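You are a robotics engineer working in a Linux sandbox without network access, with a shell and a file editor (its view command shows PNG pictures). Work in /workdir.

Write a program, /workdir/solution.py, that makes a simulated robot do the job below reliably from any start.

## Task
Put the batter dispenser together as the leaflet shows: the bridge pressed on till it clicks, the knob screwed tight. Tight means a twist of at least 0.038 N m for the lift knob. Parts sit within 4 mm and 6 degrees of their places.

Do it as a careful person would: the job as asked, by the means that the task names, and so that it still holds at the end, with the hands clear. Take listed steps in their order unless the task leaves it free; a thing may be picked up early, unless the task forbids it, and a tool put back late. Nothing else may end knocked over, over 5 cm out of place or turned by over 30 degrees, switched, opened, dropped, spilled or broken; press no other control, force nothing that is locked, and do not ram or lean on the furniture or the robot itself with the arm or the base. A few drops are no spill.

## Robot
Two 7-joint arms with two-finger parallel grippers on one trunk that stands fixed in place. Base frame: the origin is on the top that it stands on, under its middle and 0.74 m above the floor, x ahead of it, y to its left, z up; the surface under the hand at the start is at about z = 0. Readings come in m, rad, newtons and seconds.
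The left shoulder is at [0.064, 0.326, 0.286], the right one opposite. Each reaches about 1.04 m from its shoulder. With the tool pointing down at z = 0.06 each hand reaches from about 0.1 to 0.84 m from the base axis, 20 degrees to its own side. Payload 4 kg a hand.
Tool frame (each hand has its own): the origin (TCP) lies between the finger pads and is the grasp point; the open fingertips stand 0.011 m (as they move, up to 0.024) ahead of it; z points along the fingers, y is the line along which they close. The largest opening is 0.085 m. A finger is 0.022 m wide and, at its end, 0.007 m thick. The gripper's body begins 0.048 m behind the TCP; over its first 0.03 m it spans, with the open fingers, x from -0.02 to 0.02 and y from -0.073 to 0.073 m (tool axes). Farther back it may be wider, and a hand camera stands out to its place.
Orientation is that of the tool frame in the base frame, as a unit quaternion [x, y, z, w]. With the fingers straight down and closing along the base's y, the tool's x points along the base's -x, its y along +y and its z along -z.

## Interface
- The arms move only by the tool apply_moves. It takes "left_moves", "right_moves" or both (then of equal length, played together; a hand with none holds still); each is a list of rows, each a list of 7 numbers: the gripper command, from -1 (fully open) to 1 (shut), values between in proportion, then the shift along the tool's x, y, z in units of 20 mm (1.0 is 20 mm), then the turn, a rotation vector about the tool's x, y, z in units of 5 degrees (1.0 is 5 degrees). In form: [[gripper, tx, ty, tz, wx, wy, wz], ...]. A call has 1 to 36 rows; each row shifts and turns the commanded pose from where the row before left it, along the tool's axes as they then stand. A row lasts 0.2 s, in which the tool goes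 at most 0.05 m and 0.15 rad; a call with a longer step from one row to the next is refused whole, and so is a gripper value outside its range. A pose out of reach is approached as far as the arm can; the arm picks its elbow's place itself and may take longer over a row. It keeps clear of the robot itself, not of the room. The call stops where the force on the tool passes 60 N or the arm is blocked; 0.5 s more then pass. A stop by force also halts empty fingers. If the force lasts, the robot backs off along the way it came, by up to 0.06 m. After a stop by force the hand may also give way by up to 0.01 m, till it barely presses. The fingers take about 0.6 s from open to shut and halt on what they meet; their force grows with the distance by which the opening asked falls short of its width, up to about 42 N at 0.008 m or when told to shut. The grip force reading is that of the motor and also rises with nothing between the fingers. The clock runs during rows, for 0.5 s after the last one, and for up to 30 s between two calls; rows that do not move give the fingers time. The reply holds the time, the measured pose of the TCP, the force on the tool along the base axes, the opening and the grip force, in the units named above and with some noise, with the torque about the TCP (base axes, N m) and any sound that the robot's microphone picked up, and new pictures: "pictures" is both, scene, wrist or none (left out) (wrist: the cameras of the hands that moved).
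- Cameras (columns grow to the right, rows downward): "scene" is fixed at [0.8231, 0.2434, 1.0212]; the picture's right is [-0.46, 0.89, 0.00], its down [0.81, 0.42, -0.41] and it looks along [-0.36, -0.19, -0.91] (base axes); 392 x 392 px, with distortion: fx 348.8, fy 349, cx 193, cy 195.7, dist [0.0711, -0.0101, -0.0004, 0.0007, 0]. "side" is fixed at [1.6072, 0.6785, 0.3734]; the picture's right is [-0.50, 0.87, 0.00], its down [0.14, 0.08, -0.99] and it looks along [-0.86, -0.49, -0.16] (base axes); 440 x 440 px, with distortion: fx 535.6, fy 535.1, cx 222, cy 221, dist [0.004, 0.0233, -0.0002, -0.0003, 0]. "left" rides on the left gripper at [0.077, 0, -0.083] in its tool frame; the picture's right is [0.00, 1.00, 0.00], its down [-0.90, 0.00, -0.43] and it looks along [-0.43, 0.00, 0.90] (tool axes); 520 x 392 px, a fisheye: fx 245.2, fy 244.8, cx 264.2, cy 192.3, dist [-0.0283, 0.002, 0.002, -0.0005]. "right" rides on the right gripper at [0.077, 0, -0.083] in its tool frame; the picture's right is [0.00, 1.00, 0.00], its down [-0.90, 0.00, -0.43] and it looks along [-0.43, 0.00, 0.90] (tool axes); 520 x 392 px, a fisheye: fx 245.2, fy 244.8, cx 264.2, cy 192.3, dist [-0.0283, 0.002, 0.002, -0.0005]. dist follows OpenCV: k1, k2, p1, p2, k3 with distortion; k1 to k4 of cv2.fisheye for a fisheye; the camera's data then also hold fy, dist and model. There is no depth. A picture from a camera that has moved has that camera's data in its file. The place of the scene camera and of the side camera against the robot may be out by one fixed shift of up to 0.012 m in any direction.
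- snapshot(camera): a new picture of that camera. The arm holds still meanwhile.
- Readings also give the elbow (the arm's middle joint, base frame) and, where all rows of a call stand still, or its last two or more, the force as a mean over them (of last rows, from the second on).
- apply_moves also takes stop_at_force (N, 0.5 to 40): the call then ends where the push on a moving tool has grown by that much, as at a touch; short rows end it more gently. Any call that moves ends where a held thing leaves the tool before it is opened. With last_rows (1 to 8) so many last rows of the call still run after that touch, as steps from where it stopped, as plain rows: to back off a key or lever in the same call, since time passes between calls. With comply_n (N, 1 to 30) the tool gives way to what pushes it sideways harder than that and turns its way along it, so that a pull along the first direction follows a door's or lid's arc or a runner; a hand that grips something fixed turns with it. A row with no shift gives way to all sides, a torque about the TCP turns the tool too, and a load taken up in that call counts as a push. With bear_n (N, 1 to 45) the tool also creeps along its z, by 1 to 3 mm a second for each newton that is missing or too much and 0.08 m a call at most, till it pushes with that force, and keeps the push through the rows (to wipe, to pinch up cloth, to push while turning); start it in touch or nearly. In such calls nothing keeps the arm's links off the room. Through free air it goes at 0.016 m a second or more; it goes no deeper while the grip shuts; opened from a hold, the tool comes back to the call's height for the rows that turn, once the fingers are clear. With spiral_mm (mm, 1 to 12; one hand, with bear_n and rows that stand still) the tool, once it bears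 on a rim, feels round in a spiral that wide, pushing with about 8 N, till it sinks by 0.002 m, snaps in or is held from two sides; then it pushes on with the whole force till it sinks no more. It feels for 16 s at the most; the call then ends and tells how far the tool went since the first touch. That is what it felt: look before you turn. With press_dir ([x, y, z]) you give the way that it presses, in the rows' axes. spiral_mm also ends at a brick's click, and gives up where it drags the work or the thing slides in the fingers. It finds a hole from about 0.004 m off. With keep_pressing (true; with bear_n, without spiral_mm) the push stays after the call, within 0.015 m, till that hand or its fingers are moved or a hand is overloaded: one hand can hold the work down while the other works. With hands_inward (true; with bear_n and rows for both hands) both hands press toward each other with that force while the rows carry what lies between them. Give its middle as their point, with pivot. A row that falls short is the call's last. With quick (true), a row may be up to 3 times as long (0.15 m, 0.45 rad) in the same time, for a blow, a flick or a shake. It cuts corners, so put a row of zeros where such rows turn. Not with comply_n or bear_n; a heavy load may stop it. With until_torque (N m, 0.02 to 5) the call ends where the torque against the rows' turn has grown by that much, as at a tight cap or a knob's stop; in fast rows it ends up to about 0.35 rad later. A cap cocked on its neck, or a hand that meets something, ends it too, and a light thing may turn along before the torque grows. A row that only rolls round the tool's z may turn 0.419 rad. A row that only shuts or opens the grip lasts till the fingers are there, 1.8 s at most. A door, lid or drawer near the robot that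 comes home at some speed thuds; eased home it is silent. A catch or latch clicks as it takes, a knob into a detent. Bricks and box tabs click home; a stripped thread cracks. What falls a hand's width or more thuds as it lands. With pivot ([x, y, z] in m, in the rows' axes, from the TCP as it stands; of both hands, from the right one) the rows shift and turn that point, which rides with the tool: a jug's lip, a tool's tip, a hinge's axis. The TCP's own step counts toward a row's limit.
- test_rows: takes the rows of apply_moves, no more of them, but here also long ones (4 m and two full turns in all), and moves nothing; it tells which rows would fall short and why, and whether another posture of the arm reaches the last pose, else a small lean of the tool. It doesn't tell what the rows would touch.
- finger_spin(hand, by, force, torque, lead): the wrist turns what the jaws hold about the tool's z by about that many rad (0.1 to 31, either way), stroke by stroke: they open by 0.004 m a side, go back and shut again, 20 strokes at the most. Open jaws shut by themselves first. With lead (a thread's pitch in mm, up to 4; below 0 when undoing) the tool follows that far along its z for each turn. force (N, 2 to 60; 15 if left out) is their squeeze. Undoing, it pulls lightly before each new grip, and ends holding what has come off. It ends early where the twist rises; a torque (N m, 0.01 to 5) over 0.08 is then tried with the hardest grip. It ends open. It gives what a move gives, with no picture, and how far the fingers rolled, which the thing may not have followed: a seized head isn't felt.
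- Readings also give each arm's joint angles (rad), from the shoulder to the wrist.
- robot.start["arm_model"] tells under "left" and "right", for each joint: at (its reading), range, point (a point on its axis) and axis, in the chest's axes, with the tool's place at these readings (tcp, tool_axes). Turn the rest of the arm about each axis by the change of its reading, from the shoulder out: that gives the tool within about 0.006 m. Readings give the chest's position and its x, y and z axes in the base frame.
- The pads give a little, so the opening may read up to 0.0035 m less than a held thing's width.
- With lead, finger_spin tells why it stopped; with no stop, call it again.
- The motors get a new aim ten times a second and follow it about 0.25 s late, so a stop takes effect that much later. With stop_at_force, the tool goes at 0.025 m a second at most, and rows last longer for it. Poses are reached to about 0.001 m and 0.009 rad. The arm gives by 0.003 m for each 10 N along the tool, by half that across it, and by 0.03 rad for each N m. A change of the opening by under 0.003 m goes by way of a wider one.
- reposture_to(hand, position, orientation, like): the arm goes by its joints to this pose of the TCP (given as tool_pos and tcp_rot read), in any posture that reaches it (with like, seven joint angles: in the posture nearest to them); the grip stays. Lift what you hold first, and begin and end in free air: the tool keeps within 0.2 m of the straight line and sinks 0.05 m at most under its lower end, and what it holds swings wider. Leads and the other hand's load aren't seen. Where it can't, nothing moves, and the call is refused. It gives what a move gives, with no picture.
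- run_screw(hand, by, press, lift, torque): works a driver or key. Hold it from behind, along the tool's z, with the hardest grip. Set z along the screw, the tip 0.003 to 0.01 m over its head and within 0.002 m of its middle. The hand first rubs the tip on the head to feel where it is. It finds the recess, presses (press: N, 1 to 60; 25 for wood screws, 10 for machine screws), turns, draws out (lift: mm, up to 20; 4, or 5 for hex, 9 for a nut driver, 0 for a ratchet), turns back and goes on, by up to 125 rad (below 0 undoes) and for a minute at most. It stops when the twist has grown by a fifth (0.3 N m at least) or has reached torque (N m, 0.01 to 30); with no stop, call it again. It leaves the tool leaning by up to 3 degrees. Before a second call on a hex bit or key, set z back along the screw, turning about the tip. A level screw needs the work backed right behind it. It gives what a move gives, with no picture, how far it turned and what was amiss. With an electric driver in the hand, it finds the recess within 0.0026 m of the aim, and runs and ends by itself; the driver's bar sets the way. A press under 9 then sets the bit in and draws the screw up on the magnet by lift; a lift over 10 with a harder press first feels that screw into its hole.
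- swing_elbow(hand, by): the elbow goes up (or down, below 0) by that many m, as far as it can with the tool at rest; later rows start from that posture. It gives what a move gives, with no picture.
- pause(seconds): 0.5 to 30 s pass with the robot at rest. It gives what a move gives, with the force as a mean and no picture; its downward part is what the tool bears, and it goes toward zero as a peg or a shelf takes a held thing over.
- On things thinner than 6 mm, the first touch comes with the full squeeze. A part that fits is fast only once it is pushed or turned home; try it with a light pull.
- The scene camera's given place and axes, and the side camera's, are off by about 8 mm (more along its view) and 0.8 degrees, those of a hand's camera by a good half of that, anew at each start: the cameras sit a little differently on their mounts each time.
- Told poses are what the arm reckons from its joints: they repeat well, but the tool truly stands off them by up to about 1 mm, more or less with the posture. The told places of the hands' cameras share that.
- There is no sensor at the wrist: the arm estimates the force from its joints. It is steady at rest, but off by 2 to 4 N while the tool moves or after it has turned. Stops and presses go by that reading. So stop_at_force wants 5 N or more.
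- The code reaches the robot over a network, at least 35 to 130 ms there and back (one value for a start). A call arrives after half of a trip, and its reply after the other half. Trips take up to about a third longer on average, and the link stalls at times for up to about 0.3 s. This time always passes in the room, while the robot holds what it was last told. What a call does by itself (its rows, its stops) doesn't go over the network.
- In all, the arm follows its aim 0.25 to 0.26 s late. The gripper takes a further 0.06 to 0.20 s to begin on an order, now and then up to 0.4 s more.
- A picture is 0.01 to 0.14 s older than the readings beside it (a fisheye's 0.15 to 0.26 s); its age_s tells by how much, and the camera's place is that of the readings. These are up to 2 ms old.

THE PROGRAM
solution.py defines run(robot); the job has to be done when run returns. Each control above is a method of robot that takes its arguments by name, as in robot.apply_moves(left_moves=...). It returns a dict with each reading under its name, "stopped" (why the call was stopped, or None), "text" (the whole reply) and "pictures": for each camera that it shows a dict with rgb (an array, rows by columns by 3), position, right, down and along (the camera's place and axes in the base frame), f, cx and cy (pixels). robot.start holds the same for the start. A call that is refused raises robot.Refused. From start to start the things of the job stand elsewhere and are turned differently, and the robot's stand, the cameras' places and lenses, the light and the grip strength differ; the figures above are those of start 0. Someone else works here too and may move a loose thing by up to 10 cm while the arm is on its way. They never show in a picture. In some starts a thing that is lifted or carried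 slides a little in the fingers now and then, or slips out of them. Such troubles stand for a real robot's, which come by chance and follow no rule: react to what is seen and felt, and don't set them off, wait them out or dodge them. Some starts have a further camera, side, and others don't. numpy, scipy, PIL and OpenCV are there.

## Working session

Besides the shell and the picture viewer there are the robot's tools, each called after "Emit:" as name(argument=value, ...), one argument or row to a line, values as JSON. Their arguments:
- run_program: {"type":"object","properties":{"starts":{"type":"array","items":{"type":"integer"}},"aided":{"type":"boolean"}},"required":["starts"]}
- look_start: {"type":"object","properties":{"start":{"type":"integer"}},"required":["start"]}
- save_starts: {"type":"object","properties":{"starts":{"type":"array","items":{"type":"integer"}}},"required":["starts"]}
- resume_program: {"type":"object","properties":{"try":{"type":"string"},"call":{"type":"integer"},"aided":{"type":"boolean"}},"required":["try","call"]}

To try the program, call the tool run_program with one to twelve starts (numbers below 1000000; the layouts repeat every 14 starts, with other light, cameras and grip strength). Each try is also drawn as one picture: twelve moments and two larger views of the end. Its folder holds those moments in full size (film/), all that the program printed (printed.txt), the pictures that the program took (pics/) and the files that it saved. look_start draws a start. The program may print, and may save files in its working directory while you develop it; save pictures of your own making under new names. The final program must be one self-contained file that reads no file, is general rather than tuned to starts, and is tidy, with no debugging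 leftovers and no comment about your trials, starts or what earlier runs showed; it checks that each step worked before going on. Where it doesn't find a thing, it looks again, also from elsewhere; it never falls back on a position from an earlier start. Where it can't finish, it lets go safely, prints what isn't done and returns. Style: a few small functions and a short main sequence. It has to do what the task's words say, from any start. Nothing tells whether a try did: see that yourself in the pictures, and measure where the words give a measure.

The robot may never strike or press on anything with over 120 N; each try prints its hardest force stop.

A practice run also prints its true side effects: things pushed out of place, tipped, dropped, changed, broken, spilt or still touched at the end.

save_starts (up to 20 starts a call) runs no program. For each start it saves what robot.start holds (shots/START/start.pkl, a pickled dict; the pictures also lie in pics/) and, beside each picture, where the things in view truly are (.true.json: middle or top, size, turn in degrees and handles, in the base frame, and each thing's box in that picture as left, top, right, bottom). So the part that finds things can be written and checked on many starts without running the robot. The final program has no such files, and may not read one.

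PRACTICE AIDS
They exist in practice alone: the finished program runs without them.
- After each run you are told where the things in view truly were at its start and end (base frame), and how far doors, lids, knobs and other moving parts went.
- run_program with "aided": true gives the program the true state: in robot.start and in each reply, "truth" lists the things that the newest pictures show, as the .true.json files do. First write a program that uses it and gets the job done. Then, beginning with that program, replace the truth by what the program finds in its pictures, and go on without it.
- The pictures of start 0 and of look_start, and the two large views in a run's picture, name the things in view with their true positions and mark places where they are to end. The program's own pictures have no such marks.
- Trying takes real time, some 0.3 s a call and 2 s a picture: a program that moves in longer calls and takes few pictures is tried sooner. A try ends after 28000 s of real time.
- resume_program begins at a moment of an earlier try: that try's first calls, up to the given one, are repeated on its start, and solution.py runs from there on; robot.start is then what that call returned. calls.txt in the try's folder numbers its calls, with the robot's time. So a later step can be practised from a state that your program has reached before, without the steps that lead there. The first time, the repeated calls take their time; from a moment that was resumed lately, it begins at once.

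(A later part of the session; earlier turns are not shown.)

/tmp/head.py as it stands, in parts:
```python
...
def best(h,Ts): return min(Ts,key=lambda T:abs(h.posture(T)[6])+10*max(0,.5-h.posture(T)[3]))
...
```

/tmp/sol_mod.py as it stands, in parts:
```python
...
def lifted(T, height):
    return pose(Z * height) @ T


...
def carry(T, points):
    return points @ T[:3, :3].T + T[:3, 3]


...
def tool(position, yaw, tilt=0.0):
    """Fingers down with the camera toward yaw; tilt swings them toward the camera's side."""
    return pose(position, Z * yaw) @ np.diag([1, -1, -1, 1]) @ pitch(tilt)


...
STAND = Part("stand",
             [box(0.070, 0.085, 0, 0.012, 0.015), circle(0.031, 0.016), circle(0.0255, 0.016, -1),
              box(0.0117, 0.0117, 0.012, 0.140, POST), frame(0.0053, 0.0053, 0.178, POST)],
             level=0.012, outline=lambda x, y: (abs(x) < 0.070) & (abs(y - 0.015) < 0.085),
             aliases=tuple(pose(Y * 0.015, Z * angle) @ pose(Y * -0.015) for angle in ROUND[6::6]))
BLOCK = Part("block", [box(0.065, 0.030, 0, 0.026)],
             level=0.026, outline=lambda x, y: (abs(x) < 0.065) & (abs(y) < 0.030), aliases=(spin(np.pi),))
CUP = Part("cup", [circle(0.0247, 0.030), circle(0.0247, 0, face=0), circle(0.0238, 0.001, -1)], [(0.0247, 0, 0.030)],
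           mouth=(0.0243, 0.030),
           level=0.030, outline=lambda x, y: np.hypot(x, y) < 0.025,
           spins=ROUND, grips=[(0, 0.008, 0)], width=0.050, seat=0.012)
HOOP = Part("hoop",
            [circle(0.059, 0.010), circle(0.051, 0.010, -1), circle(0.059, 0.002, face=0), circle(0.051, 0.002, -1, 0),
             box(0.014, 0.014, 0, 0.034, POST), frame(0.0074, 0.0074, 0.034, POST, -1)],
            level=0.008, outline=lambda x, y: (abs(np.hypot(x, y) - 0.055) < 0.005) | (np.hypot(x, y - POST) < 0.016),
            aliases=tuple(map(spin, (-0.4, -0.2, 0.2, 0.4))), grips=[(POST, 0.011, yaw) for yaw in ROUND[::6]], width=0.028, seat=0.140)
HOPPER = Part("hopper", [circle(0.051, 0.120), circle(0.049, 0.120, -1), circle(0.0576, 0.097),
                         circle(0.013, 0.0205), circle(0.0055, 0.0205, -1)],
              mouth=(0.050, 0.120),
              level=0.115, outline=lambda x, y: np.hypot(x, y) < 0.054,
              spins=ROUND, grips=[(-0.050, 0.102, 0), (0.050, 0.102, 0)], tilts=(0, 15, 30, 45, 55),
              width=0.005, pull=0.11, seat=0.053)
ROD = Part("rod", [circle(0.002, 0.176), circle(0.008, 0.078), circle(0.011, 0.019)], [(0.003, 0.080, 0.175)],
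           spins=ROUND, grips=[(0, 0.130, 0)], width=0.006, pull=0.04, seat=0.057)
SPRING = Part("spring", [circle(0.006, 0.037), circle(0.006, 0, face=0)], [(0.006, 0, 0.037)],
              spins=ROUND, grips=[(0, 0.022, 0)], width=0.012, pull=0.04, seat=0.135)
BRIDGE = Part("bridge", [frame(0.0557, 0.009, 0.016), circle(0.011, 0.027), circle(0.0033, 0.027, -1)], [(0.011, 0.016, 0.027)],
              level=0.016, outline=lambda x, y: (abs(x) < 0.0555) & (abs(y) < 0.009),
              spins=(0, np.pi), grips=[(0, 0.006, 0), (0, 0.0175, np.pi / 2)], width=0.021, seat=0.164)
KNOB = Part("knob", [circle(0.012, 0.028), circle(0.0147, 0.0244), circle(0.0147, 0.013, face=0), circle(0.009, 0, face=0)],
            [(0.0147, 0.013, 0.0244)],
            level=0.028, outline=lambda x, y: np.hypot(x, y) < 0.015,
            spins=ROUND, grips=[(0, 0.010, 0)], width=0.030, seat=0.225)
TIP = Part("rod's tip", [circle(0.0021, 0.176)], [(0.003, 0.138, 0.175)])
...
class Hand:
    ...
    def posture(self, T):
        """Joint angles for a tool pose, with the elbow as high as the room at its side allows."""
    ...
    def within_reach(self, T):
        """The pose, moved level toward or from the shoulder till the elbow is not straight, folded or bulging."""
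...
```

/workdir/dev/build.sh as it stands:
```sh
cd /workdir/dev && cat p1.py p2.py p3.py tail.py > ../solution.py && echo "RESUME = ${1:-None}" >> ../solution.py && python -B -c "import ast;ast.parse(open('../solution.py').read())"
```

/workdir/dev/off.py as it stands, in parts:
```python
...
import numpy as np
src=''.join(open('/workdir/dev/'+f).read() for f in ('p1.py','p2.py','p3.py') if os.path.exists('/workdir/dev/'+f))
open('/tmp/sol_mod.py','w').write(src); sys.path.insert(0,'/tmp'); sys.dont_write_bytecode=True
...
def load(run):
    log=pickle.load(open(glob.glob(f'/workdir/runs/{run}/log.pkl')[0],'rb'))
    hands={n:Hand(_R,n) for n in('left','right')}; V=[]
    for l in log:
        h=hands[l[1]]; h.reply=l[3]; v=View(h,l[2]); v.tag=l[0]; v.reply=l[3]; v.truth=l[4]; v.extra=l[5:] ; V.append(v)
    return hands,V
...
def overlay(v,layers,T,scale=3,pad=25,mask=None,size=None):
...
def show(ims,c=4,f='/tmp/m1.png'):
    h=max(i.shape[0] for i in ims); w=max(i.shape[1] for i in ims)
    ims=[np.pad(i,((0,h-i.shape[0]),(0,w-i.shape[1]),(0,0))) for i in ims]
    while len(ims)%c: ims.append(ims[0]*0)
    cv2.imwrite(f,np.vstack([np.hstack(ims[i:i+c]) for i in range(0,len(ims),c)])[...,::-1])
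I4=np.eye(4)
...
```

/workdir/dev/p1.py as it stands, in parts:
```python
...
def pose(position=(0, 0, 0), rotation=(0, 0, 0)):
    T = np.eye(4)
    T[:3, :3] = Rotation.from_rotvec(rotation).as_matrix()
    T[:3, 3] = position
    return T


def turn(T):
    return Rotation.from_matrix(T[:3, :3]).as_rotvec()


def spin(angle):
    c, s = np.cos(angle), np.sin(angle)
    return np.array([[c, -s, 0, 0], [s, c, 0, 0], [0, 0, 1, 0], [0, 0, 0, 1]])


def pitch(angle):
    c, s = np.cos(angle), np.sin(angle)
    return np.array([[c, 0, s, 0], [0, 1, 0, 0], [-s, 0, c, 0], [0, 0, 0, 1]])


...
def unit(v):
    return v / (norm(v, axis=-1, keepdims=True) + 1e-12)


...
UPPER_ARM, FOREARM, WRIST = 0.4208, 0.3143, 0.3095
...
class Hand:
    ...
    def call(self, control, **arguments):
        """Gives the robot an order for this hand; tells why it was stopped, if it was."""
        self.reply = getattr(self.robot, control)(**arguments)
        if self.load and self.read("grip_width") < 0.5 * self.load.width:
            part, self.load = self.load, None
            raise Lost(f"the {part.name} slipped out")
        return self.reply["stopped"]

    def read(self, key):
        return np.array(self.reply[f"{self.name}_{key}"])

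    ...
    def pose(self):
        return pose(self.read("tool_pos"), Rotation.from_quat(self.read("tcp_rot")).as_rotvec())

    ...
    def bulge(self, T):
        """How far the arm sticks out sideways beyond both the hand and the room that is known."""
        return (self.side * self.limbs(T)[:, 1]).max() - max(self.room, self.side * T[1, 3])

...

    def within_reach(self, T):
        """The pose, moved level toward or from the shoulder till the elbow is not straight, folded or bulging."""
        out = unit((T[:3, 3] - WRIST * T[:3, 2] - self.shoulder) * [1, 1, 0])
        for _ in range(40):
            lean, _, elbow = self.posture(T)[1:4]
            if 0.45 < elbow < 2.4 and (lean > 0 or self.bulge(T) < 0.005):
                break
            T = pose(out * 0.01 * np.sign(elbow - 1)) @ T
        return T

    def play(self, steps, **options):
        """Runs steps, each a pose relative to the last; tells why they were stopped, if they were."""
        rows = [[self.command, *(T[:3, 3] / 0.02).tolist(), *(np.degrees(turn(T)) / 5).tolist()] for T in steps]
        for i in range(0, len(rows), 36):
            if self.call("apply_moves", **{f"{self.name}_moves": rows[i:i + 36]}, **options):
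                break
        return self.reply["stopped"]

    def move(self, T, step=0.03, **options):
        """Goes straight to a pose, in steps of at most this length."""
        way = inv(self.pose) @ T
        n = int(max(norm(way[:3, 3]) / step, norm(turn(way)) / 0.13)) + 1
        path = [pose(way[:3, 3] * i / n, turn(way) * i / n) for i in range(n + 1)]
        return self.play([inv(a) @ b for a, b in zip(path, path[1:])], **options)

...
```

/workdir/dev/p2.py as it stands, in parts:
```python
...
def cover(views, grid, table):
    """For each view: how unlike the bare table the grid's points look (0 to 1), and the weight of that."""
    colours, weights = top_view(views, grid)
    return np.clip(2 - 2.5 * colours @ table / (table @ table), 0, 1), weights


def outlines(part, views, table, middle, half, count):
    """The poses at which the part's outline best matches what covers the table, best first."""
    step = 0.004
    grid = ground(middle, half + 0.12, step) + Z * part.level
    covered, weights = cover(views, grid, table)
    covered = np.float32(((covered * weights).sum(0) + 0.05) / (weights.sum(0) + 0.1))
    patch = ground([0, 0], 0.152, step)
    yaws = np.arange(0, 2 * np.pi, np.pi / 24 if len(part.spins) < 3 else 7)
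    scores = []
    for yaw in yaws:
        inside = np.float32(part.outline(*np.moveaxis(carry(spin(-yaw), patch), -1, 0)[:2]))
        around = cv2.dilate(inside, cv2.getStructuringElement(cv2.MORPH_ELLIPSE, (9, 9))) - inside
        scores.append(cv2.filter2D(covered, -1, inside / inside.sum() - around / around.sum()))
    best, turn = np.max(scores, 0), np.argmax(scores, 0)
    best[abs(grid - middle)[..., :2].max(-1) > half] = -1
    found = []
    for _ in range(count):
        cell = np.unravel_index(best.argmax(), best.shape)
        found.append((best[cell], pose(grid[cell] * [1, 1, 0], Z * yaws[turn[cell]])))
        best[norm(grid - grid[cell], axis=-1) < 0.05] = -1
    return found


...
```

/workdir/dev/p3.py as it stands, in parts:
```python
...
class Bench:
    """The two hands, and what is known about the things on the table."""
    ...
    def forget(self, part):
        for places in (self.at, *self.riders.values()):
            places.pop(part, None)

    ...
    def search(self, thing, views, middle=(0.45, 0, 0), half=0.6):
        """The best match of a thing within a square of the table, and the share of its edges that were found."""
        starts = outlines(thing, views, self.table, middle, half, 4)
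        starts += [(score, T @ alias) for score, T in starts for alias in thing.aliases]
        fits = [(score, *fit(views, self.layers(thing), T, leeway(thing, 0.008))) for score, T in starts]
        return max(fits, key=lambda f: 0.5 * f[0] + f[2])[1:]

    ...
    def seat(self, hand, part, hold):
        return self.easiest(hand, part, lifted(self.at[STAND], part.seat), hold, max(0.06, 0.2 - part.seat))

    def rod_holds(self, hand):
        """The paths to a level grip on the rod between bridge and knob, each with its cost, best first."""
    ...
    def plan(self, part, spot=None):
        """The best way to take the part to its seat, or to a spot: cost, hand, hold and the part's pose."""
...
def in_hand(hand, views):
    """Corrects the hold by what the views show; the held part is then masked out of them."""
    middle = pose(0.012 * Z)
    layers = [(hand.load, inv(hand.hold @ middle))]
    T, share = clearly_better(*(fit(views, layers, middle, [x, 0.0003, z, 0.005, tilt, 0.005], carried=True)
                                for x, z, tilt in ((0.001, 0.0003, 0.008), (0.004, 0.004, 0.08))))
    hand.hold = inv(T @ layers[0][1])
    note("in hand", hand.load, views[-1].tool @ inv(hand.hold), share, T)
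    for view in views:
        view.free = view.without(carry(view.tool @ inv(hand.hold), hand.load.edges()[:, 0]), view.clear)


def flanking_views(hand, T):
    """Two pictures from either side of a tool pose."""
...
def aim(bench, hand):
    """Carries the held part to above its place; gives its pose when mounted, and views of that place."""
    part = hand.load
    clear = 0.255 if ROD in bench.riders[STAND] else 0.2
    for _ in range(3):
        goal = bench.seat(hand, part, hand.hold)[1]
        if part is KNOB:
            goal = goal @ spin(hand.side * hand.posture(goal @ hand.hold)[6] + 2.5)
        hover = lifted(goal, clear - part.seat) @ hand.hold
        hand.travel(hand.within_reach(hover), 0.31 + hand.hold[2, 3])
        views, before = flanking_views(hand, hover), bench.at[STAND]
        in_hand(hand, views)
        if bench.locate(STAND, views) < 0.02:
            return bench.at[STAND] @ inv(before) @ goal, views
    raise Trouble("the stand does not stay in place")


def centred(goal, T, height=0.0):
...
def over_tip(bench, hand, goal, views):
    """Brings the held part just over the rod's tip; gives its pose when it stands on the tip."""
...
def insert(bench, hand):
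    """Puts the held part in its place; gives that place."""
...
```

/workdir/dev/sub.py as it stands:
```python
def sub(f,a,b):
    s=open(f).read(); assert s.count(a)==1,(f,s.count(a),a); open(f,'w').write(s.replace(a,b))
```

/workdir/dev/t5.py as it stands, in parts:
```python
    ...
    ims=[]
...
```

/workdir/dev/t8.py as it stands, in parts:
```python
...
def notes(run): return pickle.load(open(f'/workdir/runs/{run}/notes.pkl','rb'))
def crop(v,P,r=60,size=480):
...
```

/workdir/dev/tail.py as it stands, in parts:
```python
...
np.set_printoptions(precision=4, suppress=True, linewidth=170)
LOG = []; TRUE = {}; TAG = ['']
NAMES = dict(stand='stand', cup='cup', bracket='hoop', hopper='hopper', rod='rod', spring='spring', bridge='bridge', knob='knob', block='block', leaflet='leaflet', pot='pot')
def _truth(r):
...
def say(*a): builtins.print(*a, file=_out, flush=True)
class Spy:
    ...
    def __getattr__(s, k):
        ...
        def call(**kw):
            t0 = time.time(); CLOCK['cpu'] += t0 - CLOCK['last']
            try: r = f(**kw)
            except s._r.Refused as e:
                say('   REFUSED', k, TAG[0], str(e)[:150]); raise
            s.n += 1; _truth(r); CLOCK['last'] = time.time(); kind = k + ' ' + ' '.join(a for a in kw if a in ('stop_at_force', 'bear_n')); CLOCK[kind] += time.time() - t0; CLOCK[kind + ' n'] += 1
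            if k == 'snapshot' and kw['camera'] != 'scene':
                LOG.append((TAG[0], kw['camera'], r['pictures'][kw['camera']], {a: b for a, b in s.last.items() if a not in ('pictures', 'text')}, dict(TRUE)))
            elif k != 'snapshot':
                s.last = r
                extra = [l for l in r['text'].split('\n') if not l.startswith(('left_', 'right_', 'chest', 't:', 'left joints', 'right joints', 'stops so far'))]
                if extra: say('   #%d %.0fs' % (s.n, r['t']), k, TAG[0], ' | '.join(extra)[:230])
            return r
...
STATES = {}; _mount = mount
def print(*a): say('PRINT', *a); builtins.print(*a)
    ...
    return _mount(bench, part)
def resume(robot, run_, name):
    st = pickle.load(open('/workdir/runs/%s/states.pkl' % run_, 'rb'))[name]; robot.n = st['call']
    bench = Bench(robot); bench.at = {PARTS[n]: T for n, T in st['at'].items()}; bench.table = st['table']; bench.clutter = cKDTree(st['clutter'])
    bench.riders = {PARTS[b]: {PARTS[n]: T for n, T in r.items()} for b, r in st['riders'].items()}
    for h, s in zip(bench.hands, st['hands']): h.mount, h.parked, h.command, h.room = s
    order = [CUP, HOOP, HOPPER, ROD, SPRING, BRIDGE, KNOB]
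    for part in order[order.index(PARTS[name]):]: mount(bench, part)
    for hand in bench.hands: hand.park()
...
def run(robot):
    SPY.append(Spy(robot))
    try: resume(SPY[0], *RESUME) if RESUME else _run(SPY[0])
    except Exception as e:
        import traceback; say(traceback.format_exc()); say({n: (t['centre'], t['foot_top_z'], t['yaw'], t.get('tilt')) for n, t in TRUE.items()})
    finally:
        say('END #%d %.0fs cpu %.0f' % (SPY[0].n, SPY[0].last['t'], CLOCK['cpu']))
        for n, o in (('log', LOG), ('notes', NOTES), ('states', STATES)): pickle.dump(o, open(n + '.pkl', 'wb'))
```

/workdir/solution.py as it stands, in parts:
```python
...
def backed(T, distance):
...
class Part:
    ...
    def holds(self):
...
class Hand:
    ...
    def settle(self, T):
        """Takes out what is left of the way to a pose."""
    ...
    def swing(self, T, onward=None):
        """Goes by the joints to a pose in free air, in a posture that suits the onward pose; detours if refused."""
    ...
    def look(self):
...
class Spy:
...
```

```bash
cd /workdir/dev; cat > /tmp/e6.py <<'EOF'
import sys; sys.path.insert(0,'/workdir/dev'); sys.dont_write_bytecode=True
from sub import sub
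sub('p2.py',"np.clip(2 - 2.5 * colours","np.clip(1.8 - 2.5 * colours")
sub('p2.py','''        around = cv2.dilate(inside, cv2.getStructuringElement(cv2.MORPH_ELLIPSE, (9, 9))) - inside
''','''        blurred, wider = (cv2.dilate(inside, cv2.getStructuringElement(cv2.MORPH_ELLIPSE, (n, n))) for n in (5, 13))
        around = wider - blurred
''')
sub('p3.py',"middle, half, 4)","middle, half, 5)")
sub('tail.py',"            s.n += 1; _truth(r);","            TRACE.append((s.n + 1, k, kw, {a: b for a, b in r.items() if a != 'pictures'}))\n            s.n += 1; _truth(r);")
sub('tail.py',"say('   REFUSED', k, TAG[0], str(e)[:150]); raise","say('   REFUSED', k, TAG[0], str(e)[:150], {a: np.round(b, 2) for a, b in kw.items() if a in ('position', 'like')}, s.last[kw.get('hand', 'left') + '_joint angles']); raise")
sub('tail.py',"LOG = []; TRUE","TRACE = []; LOG = []; TRUE")
sub('tail.py',"('states', STATES))","('states', STATES), ('trace', TRACE))")
EOF
python /tmp/e6.py; cat >> off.py <<'EOF'
PARTS = {p.name: p for p in (STAND, BLOCK, CUP, HOOP, HOPPER, ROD, SPRING, BRIDGE, KNOB)}
def state(run,name):
    st = pickle.load(open('/workdir/runs/%s/states.pkl' % run, 'rb'))[name]
    b = Bench(_R); b.at = {PARTS[n]: T for n, T in st['at'].items()}; b.table = st['table']; b.clutter = cKDTree(st['clutter'])
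    b.riders = {PARTS[k]: {PARTS[n]: T for n, T in r.items()} for k, r in st['riders'].items()}
    for h, s in zip(b.hands, st['hands']): h.mount, h.parked, h.command, h.room = s
    return b
EOF
cat > /tmp/v3.py <<'EOF'
import sys; sys.path.insert(0,'/workdir/dev'); sys.dont_write_bytecode=True
from off import *
b=state('018_start27','hopper'); c,h,H,T=b.plan(HOPPER); print(c,h.name,h.posture(T@H))
g=b.seat(h,HOPPER,H)[1]; hover=lifted(g,.2-HOPPER.seat)@H; U=h.within_reach(hover); print(U); print(h.posture(g@H),h.posture(U))
W=h.within_reach(lifted(U,.31+H[2,3]-U[2,3])); print(W[:3,3],h.posture(W)); print(h.posture(tool([.38,-.27,.5],0)))
EOF
python /tmp/v3.py
```

```text
1.3629669484372742 right [ 0.3954  0.9375 -0.      0.9785  0.2669  1.138  -1.2827]
[[ 0.0208 -0.9998  0.0056  0.4338]
 [-0.9657 -0.0215 -0.2588  0.0235]
 [ 0.2588  0.     -0.9659  0.328 ]
 [ 0.      0.      0.      1.    ]]
[ 0.8616  0.7298 -0.      1.2305  0.1768  1.3812 -2.4617] [ 0.8616  0.6574 -0.      0.8874  0.1779  1.7904 -2.3889]
[0.4208 0.0083 0.438 ] [ 0.8616  0.6706 -0.      0.503   0.2086  2.1549 -2.3119]
[ 0.1853  0.0689 -0.      1.1646 -0.      1.908  -0.1853]
```

```bash
cd /workdir/dev; cat > /tmp/e7.py <<'EOF'
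import sys; sys.path.insert(0,'/workdir/dev'); sys.dont_write_bytecode=True
from sub import sub
s=open('p1.py').read()
a=s.index('    def within_reach(self, T):'); b=s.index('    def play(self')
s=s[:a]+'''    def within_reach(self, T):
        """The pose, moved level and leaned till the elbow is not straight, folded or bulging, nor the wrist overbent."""
        out = unit((T[:3, 3] - WRIST * T[:3, 2] - self.shoulder) * [1, 1, 0])
        for _ in range(60):
            _, lean, _, elbow, _, wrist, roll = self.posture(T)
            if not 0.45 < elbow < 2.4 or (lean < 0 and self.bulge(T) > 0.005):
                T = pose(out * 0.01 * np.sign(elbow - 1)) @ T
            elif abs(wrist) > 1.96:
                T = T @ spin(-self.side * roll) @ pitch(0.03 * np.sign(wrist)) @ spin(self.side * roll)
            else:
                break
        return T

'''+s[b:]
open('p1.py','w').write(s)
EOF
python /tmp/e7.py; python /tmp/v3.py
cat > exp2.py <<'EOF'

def run(robot):
    SPY.append(Spy(robot)); r = SPY[0]; h = Hand(r, 'left'); h.command = 1.0
    T0 = h.pose.copy(); say(T0[:3, 3], h.read('joint angles'))
    def go(d, **o):
        p = h.pose; h.move(pose(d) @ p, **o)
        say('  asked', 1000 * np.array(d), 'err', (1000 * (h.pose[:3, 3] - p[:3, 3] - d)).round(2), 'rot', (1000 * turn(h.pose @ inv(p))).round(1), 'q', h.read('joint angles'), 'F', h.read('force'))
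    for rep in range(3):
        say('rep', rep)
        go([0, 0, .04]); go([0.06 * (rep - 1), 0.06 * (1 - rep % 2 * 2), 0]); go([-0.06 * (rep - 1), -0.06 * (1 - rep % 2 * 2), -.01])
        if rep == 0:
            for i in range(6): go([0, 0, -.005], step=0.002, stop_at_force=6)
        if rep == 1:
            for i in range(3): go([0, 0, -.005])
            h.call('pause', seconds=2); say('  pause', h.pose[:3, 3]); go([0, 0, 0]); go([0, 0, -.015], step=0.002, stop_at_force=6)
        if rep == 2:
            for d in ([0, .001, 0], [0, .001, 0], [0, -.001, 0], [0, -.001, 0], [.001, 0, 0], [-.001, 0, 0]): go(d)
            go([0, 0, -.03], step=0.002, stop_at_force=6)
        say('total', 1000 * (h.pose - T0)[:3, 3])
EOF
sh build.sh; cat exp2.py >> ../solution.py
```

```text
1.3629669484372742 right [ 0.3954  0.9375 -0.      0.9785  0.2669  1.138  -1.2827]
[[ 0.0208 -0.9998  0.0056  0.4338]
 [-0.9657 -0.0215 -0.2588  0.0235]
 [ 0.2588  0.     -0.9659  0.328 ]
 [ 0.      0.      0.      1.    ]]
[ 0.8616  0.7298 -0.      1.2305  0.1768  1.3812 -2.4617] [ 0.8616  0.6574 -0.      0.8874  0.1779  1.7904 -2.3889]
[0.4208 0.0083 0.438 ] [ 0.8683  0.5353 -0.      0.7326  0.1981  1.9437 -2.3401]
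[ 0.1853  0.0689 -0.      1.1646 -0.      1.908  -0.1853]
```

Emit:
resume_program(
  try="018_start15",
  call=247,
  aided=true,
)

```text
start 15: the program ran to its end; ended at 567 s after 28 calls; force stops 0; side effects: bd spring is still touched; picture: runs/019_start15/film.png
truly, at the start (base frame, m): dispenser stand middle [0.263, 0.077, 0.089], turned -84.0 degrees; drip cup middle [0.401, 0.022, 0.015], turned 10.0 degrees; hoop bracket middle [0.222, 0.264, 0.017], turned -72.0 degrees; batter hopper middle [0.255, 0.456, 0.069], turned -105.0 degrees; valve rod middle [0.268, -0.212, 0.096], turned -114.0 degrees; valve spring middle [0.251, -0.25, 0.045], turned -114.0 degrees; guide bridge middle [0.117, 0.02, 0.014], turned -61.0 degrees; lift knob middle [0.234, -0.289, 0.04], turned -114.0 degrees; leaflet middle [0.587, 0.073, 0.133], turned -88.0 degrees; parts block middle [0.251, -0.25, 0.023], turned -114.0 degrees; draining pot middle [0.255, 0.456, 0.052], turned -105.0 degrees
truly, at the end (base frame, m): dispenser stand middle [0.263, 0.077, 0.089], turned -84.0 degrees; drip cup middle [0.248, 0.076, 0.027], turned -43.0 degrees; hoop bracket middle [0.265, 0.078, 0.156], turned -84.0 degrees; batter hopper middle [0.249, 0.076, 0.113], turned -98.0 degrees; valve rod middle [0.248, 0.076, 0.145], turned -84.0 degrees; valve spring middle [0.247, 0.074, 0.259], turned -84.0 degrees; guide bridge middle [0.117, 0.02, 0.014], turned -61.0 degrees; lift knob middle [0.233, -0.288, 0.04], turned -114.0 degrees; leaflet middle [0.587, 0.073, 0.133], turned -88.0 degrees; parts block middle [0.25, -0.249, 0.023], turned -114.0 degrees
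```

```bash
cat /workdir/runs/019_start15/dev.txt | cut -c1-220
```

```text
[0.2476 0.0743 0.2876] [ 0.915  0.052 -0.019  1.871  0.     1.216  0.529]
rep 0
  asked [ 0.  0. 40.] err [ 0.5  0.4 -0.3] rot [-1.3 -1.5  0. ] q [ 0.908  0.024 -0.023  1.77  -0.002  1.346  0.531] F [ 0.3 -0.2 -0.1]
  asked [-60.  60.   0.] err [-0.1  0.4  0.1] rot [ 0.  -0.  -2.8] q [ 0.913 -0.18  -0.056  1.951 -0.01   1.367  0.496] F [ 0.9  0.1 -0.3]
  asked [ 60. -60. -10.] err [ 0.4 -0.7 -0.2] rot [1.3 1.5 2.8] q [ 0.894  0.031 -0.038  1.794  0.     1.314  0.531] F [-0.4  0.8  1.2]
  asked [ 0.  0. -5.] err [-0.3  0.4 -0.4] rot [ 1.3  1.5 -0. ] q [ 0.892  0.035 -0.038  1.81   0.     1.297  0.531] F [ 0.5 -1.4 -0.9]
  asked [ 0.  0. -5.] err [ 0.1 -0.3  0.2] rot [-1.3 -1.5  0. ] q [ 0.892  0.038 -0.04   1.82   0.     1.281  0.531] F [-0.6  0.4 -1.5]
  asked [ 0.  0. -5.] err [-0.3  0.   0.1] rot [-0.  0.  0.] q [ 0.892  0.042 -0.04   1.834  0.     1.265  0.531] F [-0.1  1.1  0. ]
  asked [ 0.  0. -5.] err [ 0.5  0.1 -0.8] rot [ 1.3  1.5 -0. ] q [ 0.89   0.047 -0.042  1.848  0.     1.246  0.529] F [ 0.1 -0.4 -0.3]
  asked [ 0.  0. -5.] err [-0.4 -0.2  0.5] rot [-1.3 -1.5  0. ] q [ 0.89   0.051 -0.042  1.861  0.     1.23   0.529] F [ 0.8 -0.2  0.7]
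  asked [ 0.  0. -5.] err [ 0.1  0.1 -0.7] rot [ 1.3  1.5 -0. ] q [ 0.888  0.056 -0.044  1.873  0.     1.213  0.529] F [-0.1  0.  -1. ]
total [ 0.5  0.2 -1.5]
rep 1
  asked [ 0.  0. 40.] err [-0.1  0.   1.5] rot [-2.7 -3.   0. ] q [ 0.885  0.026 -0.047  1.77   0.     1.346  0.529] F [-0.6  0.5 -2. ]
  asked [  0. -60.   0.] err [-0.8  0.  -1. ] rot [ 2.8  0.2 -2.8] q [ 0.946  0.147 -0.099  1.639  0.014  1.358  0.415] F [-1.4  0.  -1.4]
  asked [ -0.  60. -10.] err [0.5 0.7 0.4] rot [-2.8 -0.2  5.6] q [ 0.866  0.03  -0.065  1.798  0.     1.311  0.529] F [-2.  -0.6 -1.1]
  asked [ 0.  0. -5.] err [-0.2 -0.6 -0.7] rot [ 1.3  1.5 -2.8] q [ 0.867  0.037 -0.066  1.81   0.     1.295  0.527] F [-0.6  0.4 -0.2]
  asked [ 0.  0. -5.] err [ 0.  -0.3 -0.1] rot [-0.  0.  0.] q [ 0.867  0.04  -0.068  1.824  0.002  1.278  0.527] F [-0.3  0.5 -0.8]
  asked [ 0.  0. -5.] err [0.  0.  0.5] rot [-0.  0.  0.] q [ 0.866  0.044 -0.068  1.834  0.002  1.264  0.525] F [-1.1  0.1 -0.5]
  pause [0.2475 0.0744 0.3017]
  asked [0 0 0] err [0. 0. 0.] rot [-0.  0.  0.] q [ 0.866  0.044 -0.068  1.834  0.002  1.264  0.525] F [-1.4  0.  -1.4]
  asked [  0.   0. -15.] err [-0.3  0.6 -0.9] rot [-0.  0.  0.] q [ 0.864  0.054 -0.072  1.874  0.002  1.211  0.525] F [0.3 0.8 1.6]
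total [-0.4  0.7 -1.8]
rep 2
  asked [ 0.  0. 40.] err [ 0.1 -0.2  0.5] rot [-0.  0.  0.] q [ 0.859  0.026 -0.075  1.772  0.     1.342  0.527] F [ 0.3  0.3 -0.3]
  asked [60. 60.  0.] err [ 0.8  0.2 -0.3] rot [-0.  0.  0.] q [ 0.709  0.021  0.051  1.778 -0.003  1.344  0.805] F [-0.8  0.   0.9]
  asked [-60. -60. -10.] err [-1.3 -0.1 -0.1] rot [ 1.5 -1.3 -2.8] q [ 0.846  0.033 -0.091  1.799  0.003  1.309  0.524] F [1.8 1.1 1.5]
  asked [0. 1. 0.] err [0.8 0.3 0.2] rot [-1.5  1.3  2.8] q [ 0.843  0.03  -0.087  1.801  0.     1.309  0.531] F [0.3 0.4 0.1]
  asked [0. 1. 0.] err [-0.6 -0.2 -0.1] rot [-0.  0.  0.] q [ 0.843  0.028 -0.087  1.803  0.     1.309  0.531] F [ 1.1 -0.4  0.3]
  asked [ 0. -1.  0.] err [0.5 0.2 0. ] rot [-0.  0.  0.] q [ 0.843  0.031 -0.089  1.801  0.002  1.311  0.529] F [ 0.6 -0.5  0.2]
  asked [ 0. -1.  0.] err [-0.3 -0.7  0. ] rot [-0.  0.  0.] q [ 0.845  0.033 -0.091  1.799  0.002  1.309  0.525] F [ 0.4 -0.8  1.2]
  asked [1. 0. 0.] err [ 0.   0.7 -0.3] rot [-0.  0.  0.] q [ 0.843  0.033 -0.089  1.799  0.002  1.309  0.529] F [ 0.7 -1.1  0.7]
  asked [-1.  0.  0.] err [ 0.9 -0.1  0. ] rot [-0.  0.  0.] q [ 0.843  0.033 -0.089  1.799  0.002  1.309  0.529] F [ 0.7 -1.2  0.6]
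  asked [  0.   0. -30.] err [-0.7 -0.4 -0.8] rot [-0.  0.  0.] q [ 0.841  0.058 -0.094  1.876  0.003  1.21   0.524] F [-0.4  0.9  0.1]
total [-0.2  0.4 -2.7]
```

```bash
cd /workdir/dev; cat > /tmp/e8.py <<'EOF'
import sys; sys.path.insert(0,'/workdir/dev'); sys.dont_write_bytecode=True
from sub import sub
sub('p3.py',"[x, 0.0003, z, 0.005, tilt, 0.005]","[x, 0.001, z, 0.005, tilt, 0.005]")
sub('tail.py','''def resume(robot, run_, name):
    st = pickle.load(open('/workdir/runs/%s/states.pkl' % run_, 'rb'))[name]; robot.n = st['call']
''','''def restore(robot, run_, name):
    st = pickle.load(open('/workdir/runs/%s/states.pkl' % run_, 'rb'))[name]; robot.n = st['call']
''')
sub('tail.py','''    order = [CUP''','''    return bench
def resume(robot, run_, name):
    bench = restore(robot, run_, name)
    order = [CUP''')
EOF
python /tmp/e8.py
cat > exp3.py <<'EOF'

def resume(robot, *a):
    bench = restore(robot, '018_start15', 'spring'); h, o = bench.hands
    h.command = 1.0; h.parked = False; h.load = SPRING; h.hold = SPRING.holds()[0]; bench.forget(SPRING)
    goal, views = aim(bench, h); hover = lifted(goal, .12) @ h.hold
    start = over_tip(bench, h, goal, views)
    side = unit(h.pose[:3, 1]); best = min(bench.rod_holds(o), key=lambda c: c[0] - 60 * abs(c[1][2][:3, 2] @ side))[1]
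    o.swing(lifted(best[0], -.02)); o.move(lifted(backed(best[2], .075), .0)); say('tool x in helper', inv(o.pose)[:3, :3] @ h.pose[:3, 0]); o.look()
    for k, (dx, dy) in enumerate([(0, 0), (0, 0), (1, 0), (-1, 0), (0, 1), (0, -1), (2, 0), (-2, 0), (0, 2), (0, -2), (0, 0)]):
        if k:
            views = flanking_views(h, hover) if 0 else None
        T = start @ h.hold @ pose([dx / 1000, dy / 1000, 0])
        h.move(lifted(T, .006)); h.settle(lifted(T, .004)); o.look()
        st = h.move(lifted(T, -.016), .001, stop_at_force=5); o.look(); robot.snapshot(camera='scene')
        say(dx, dy, 'v', len(LOG) - 2, 'stopped' if st else 'in', (1000 * (h.pose - T)[:3, 3]).round(1), h.read('force'), TRUE['rod']['centre'], TRUE['rod']['tilt'], TRUE['spring']['centre'], TRUE['spring']['tilt'])
        h.move(lifted(h.pose, T[2, 3] + .006 - h.pose[2, 3]), .005)
RESUME = (1,)
EOF
sh build.sh; cat exp3.py >> ../solution.py
```

```text
(no output)
```

Emit:
resume_program(
  try="018_start15",
  call=247,
  aided=true,
)

```text
start 15: the program ran to its end; ended at 666 s after 123 calls; force stops 0; side effects: bd spring is still touched; picture: runs/020_start15/film.png
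truly, at the start (base frame, m): dispenser stand middle [0.263, 0.077, 0.089], turned -84.0 degrees; drip cup middle [0.401, 0.022, 0.015], turned 10.0 degrees; hoop bracket middle [0.222, 0.264, 0.017], turned -72.0 degrees; batter hopper middle [0.255, 0.456, 0.069], turned -105.0 degrees; valve rod middle [0.268, -0.212, 0.096], turned -114.0 degrees; valve spring middle [0.251, -0.25, 0.045], turned -114.0 degrees; guide bridge middle [0.117, 0.02, 0.014], turned -61.0 degrees; lift knob middle [0.234, -0.289, 0.04], turned -114.0 degrees; leaflet middle [0.587, 0.073, 0.133], turned -88.0 degrees; parts block middle [0.251, -0.25, 0.023], turned -114.0 degrees; draining pot middle [0.255, 0.456, 0.052], turned -105.0 degrees
truly, at the end (base frame, m): dispenser stand middle [0.263, 0.077, 0.089], turned -84.0 degrees; drip cup middle [0.248, 0.076, 0.027], turned -43.0 degrees; hoop bracket middle [0.265, 0.078, 0.156], turned -84.0 degrees; batter hopper middle [0.249, 0.076, 0.113], turned -98.0 degrees; valve rod middle [0.248, 0.076, 0.145], turned -84.0 degrees; valve spring middle [0.248, 0.074, 0.259], turned -84.0 degrees; guide bridge middle [0.117, 0.02, 0.014], turned -61.0 degrees; lift knob middle [0.233, -0.288, 0.04], turned -114.0 degrees; leaflet middle [0.587, 0.073, 0.133], turned -88.0 degrees; parts block middle [0.25, -0.249, 0.023], turned -114.0 degrees
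```

```bash
cut -c1-220 /workdir/runs/020_start15/dev.txt | sed 's/the force on the tool changed by as much as was asked.*/TOUCH/'
```

```text
in hand spring #228 v1 0.85 err(0.6 2.1 -0.9) tilt 0.4/0 d [-0.9  0.4  0. ] [ 0.  -0.2  0. ]
locate stand #228 v1 0.81 err(0.3 1.4 0.0 0.4d) tilt 0.0/0
refine rod #228 v1 0.80 err(0.9 0.6 2.0) tilt 1.0/1
tool x in helper [ 0.0078 -0.6219 -0.7831]
   #241 567s apply_moves refine rod stopped in row 9 (left hand): TOUCH
0 0 v 3 stopped [-0.4 -1.3 -1.2] [0.2 1.1 0.4] [0.249, 0.076, 0.145] 1 [0.247, 0.073, 0.251] 0
   #250 577s apply_moves refine rod stopped in row 20 (left hand): TOUCH
0 0 v 5 stopped [ -0.2   0.4 -13.2] [ 1.2 -0.3  0.9] [0.248, 0.076, 0.145] 1 [0.247, 0.075, 0.239] 0
   #260 586s apply_moves refine rod stopped in row 10 (left hand): TOUCH
1 0 v 7 stopped [ 0.2 -1.  -1. ] [ 0.4 -1.8  0.8] [0.249, 0.076, 0.145] 1 [0.248, 0.072, 0.251] 0
-1 0 v 9 in [  0.2  -0.1 -16.1] [-0.2  1.   0.4] [0.248, 0.076, 0.145] 1 [0.248, 0.075, 0.237] 0
   #278 606s apply_moves refine rod stopped in row 20 (left hand): TOUCH
0 1 v 11 stopped [ -0.1  -0.5 -13. ] [ 0.5 -0.4  1.2] [0.248, 0.076, 0.145] 1 [0.246, 0.074, 0.239] 0
   #288 617s apply_moves refine rod stopped in row 21 (left hand): TOUCH
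0 -1 v 13 stopped [ -0.3  -0.3 -13.2] [0.9 1.2 0.7] [0.249, 0.076, 0.145] 1 [0.248, 0.074, 0.24] 0
   #298 625s apply_moves refine rod stopped in row 9 (left hand): TOUCH
2 0 v 15 stopped [-0.3 -0.8 -1.2] [-0.5  0.   1. ] [0.249, 0.076, 0.145] 1 [0.247, 0.072, 0.251] 0
-2 0 v 17 in [  0.5  -0.3 -16.5] [ 1.5 -0.9 -0.1] [0.248, 0.076, 0.145] 1 [0.248, 0.076, 0.236] 0
   #318 647s apply_moves refine rod stopped in row 20 (left hand): TOUCH
0 2 v 19 stopped [  0.5  -0.2 -13. ] [-0.8  0.8  2.2] [0.248, 0.076, 0.145] 1 [0.246, 0.074, 0.239] 0
   #328 655s apply_moves refine rod stopped in row 9 (left hand): TOUCH
0 -2 v 21 stopped [ 0.  -0.2 -1.2] [-1.2  0.5  1. ] [0.248, 0.076, 0.145] 1 [0.25, 0.075, 0.251] 0
   #338 664s apply_moves refine rod stopped in row 10 (left hand): TOUCH
0 0 v 23 stopped [ 0.1 -0.5 -1. ] [-0.1 -1.5  0.5] [0.248, 0.076, 0.145] 1 [0.248, 0.074, 0.251] 0
END #342 666s cpu 3
```

```bash
cd /workdir/dev; cat > /tmp/v4.py <<'EOF'
import sys; sys.path.insert(0,'/workdir/dev'); sys.dont_write_bytecode=True
from t8 import *
hands,V=load('020_start15'); b=state('018_start15','spring')
for h in b.hands: hands[h.name].mount=h.mount
ims=[crop(V[i],[.2475,.075,.236],40,400) for i in (2,3,4,5,6,9,10,17,18)]
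N=notes('020_start15')
ims+=[overlay(V[1],[(SPRING,I4)],N[0][3][0],size=400,pad=15),overlay(V[0],[(TIP,I4)],N[2][3][0],size=400,pad=15),overlay(V[1],[(TIP,I4)],N[2][3][0],size=400,pad=15)]
show(ims,4); print(carry(N[2][3][0],Z*.176))
EOF
python /tmp/v4.py
```

```text
[0.2476 0.0759 0.235 ]
```

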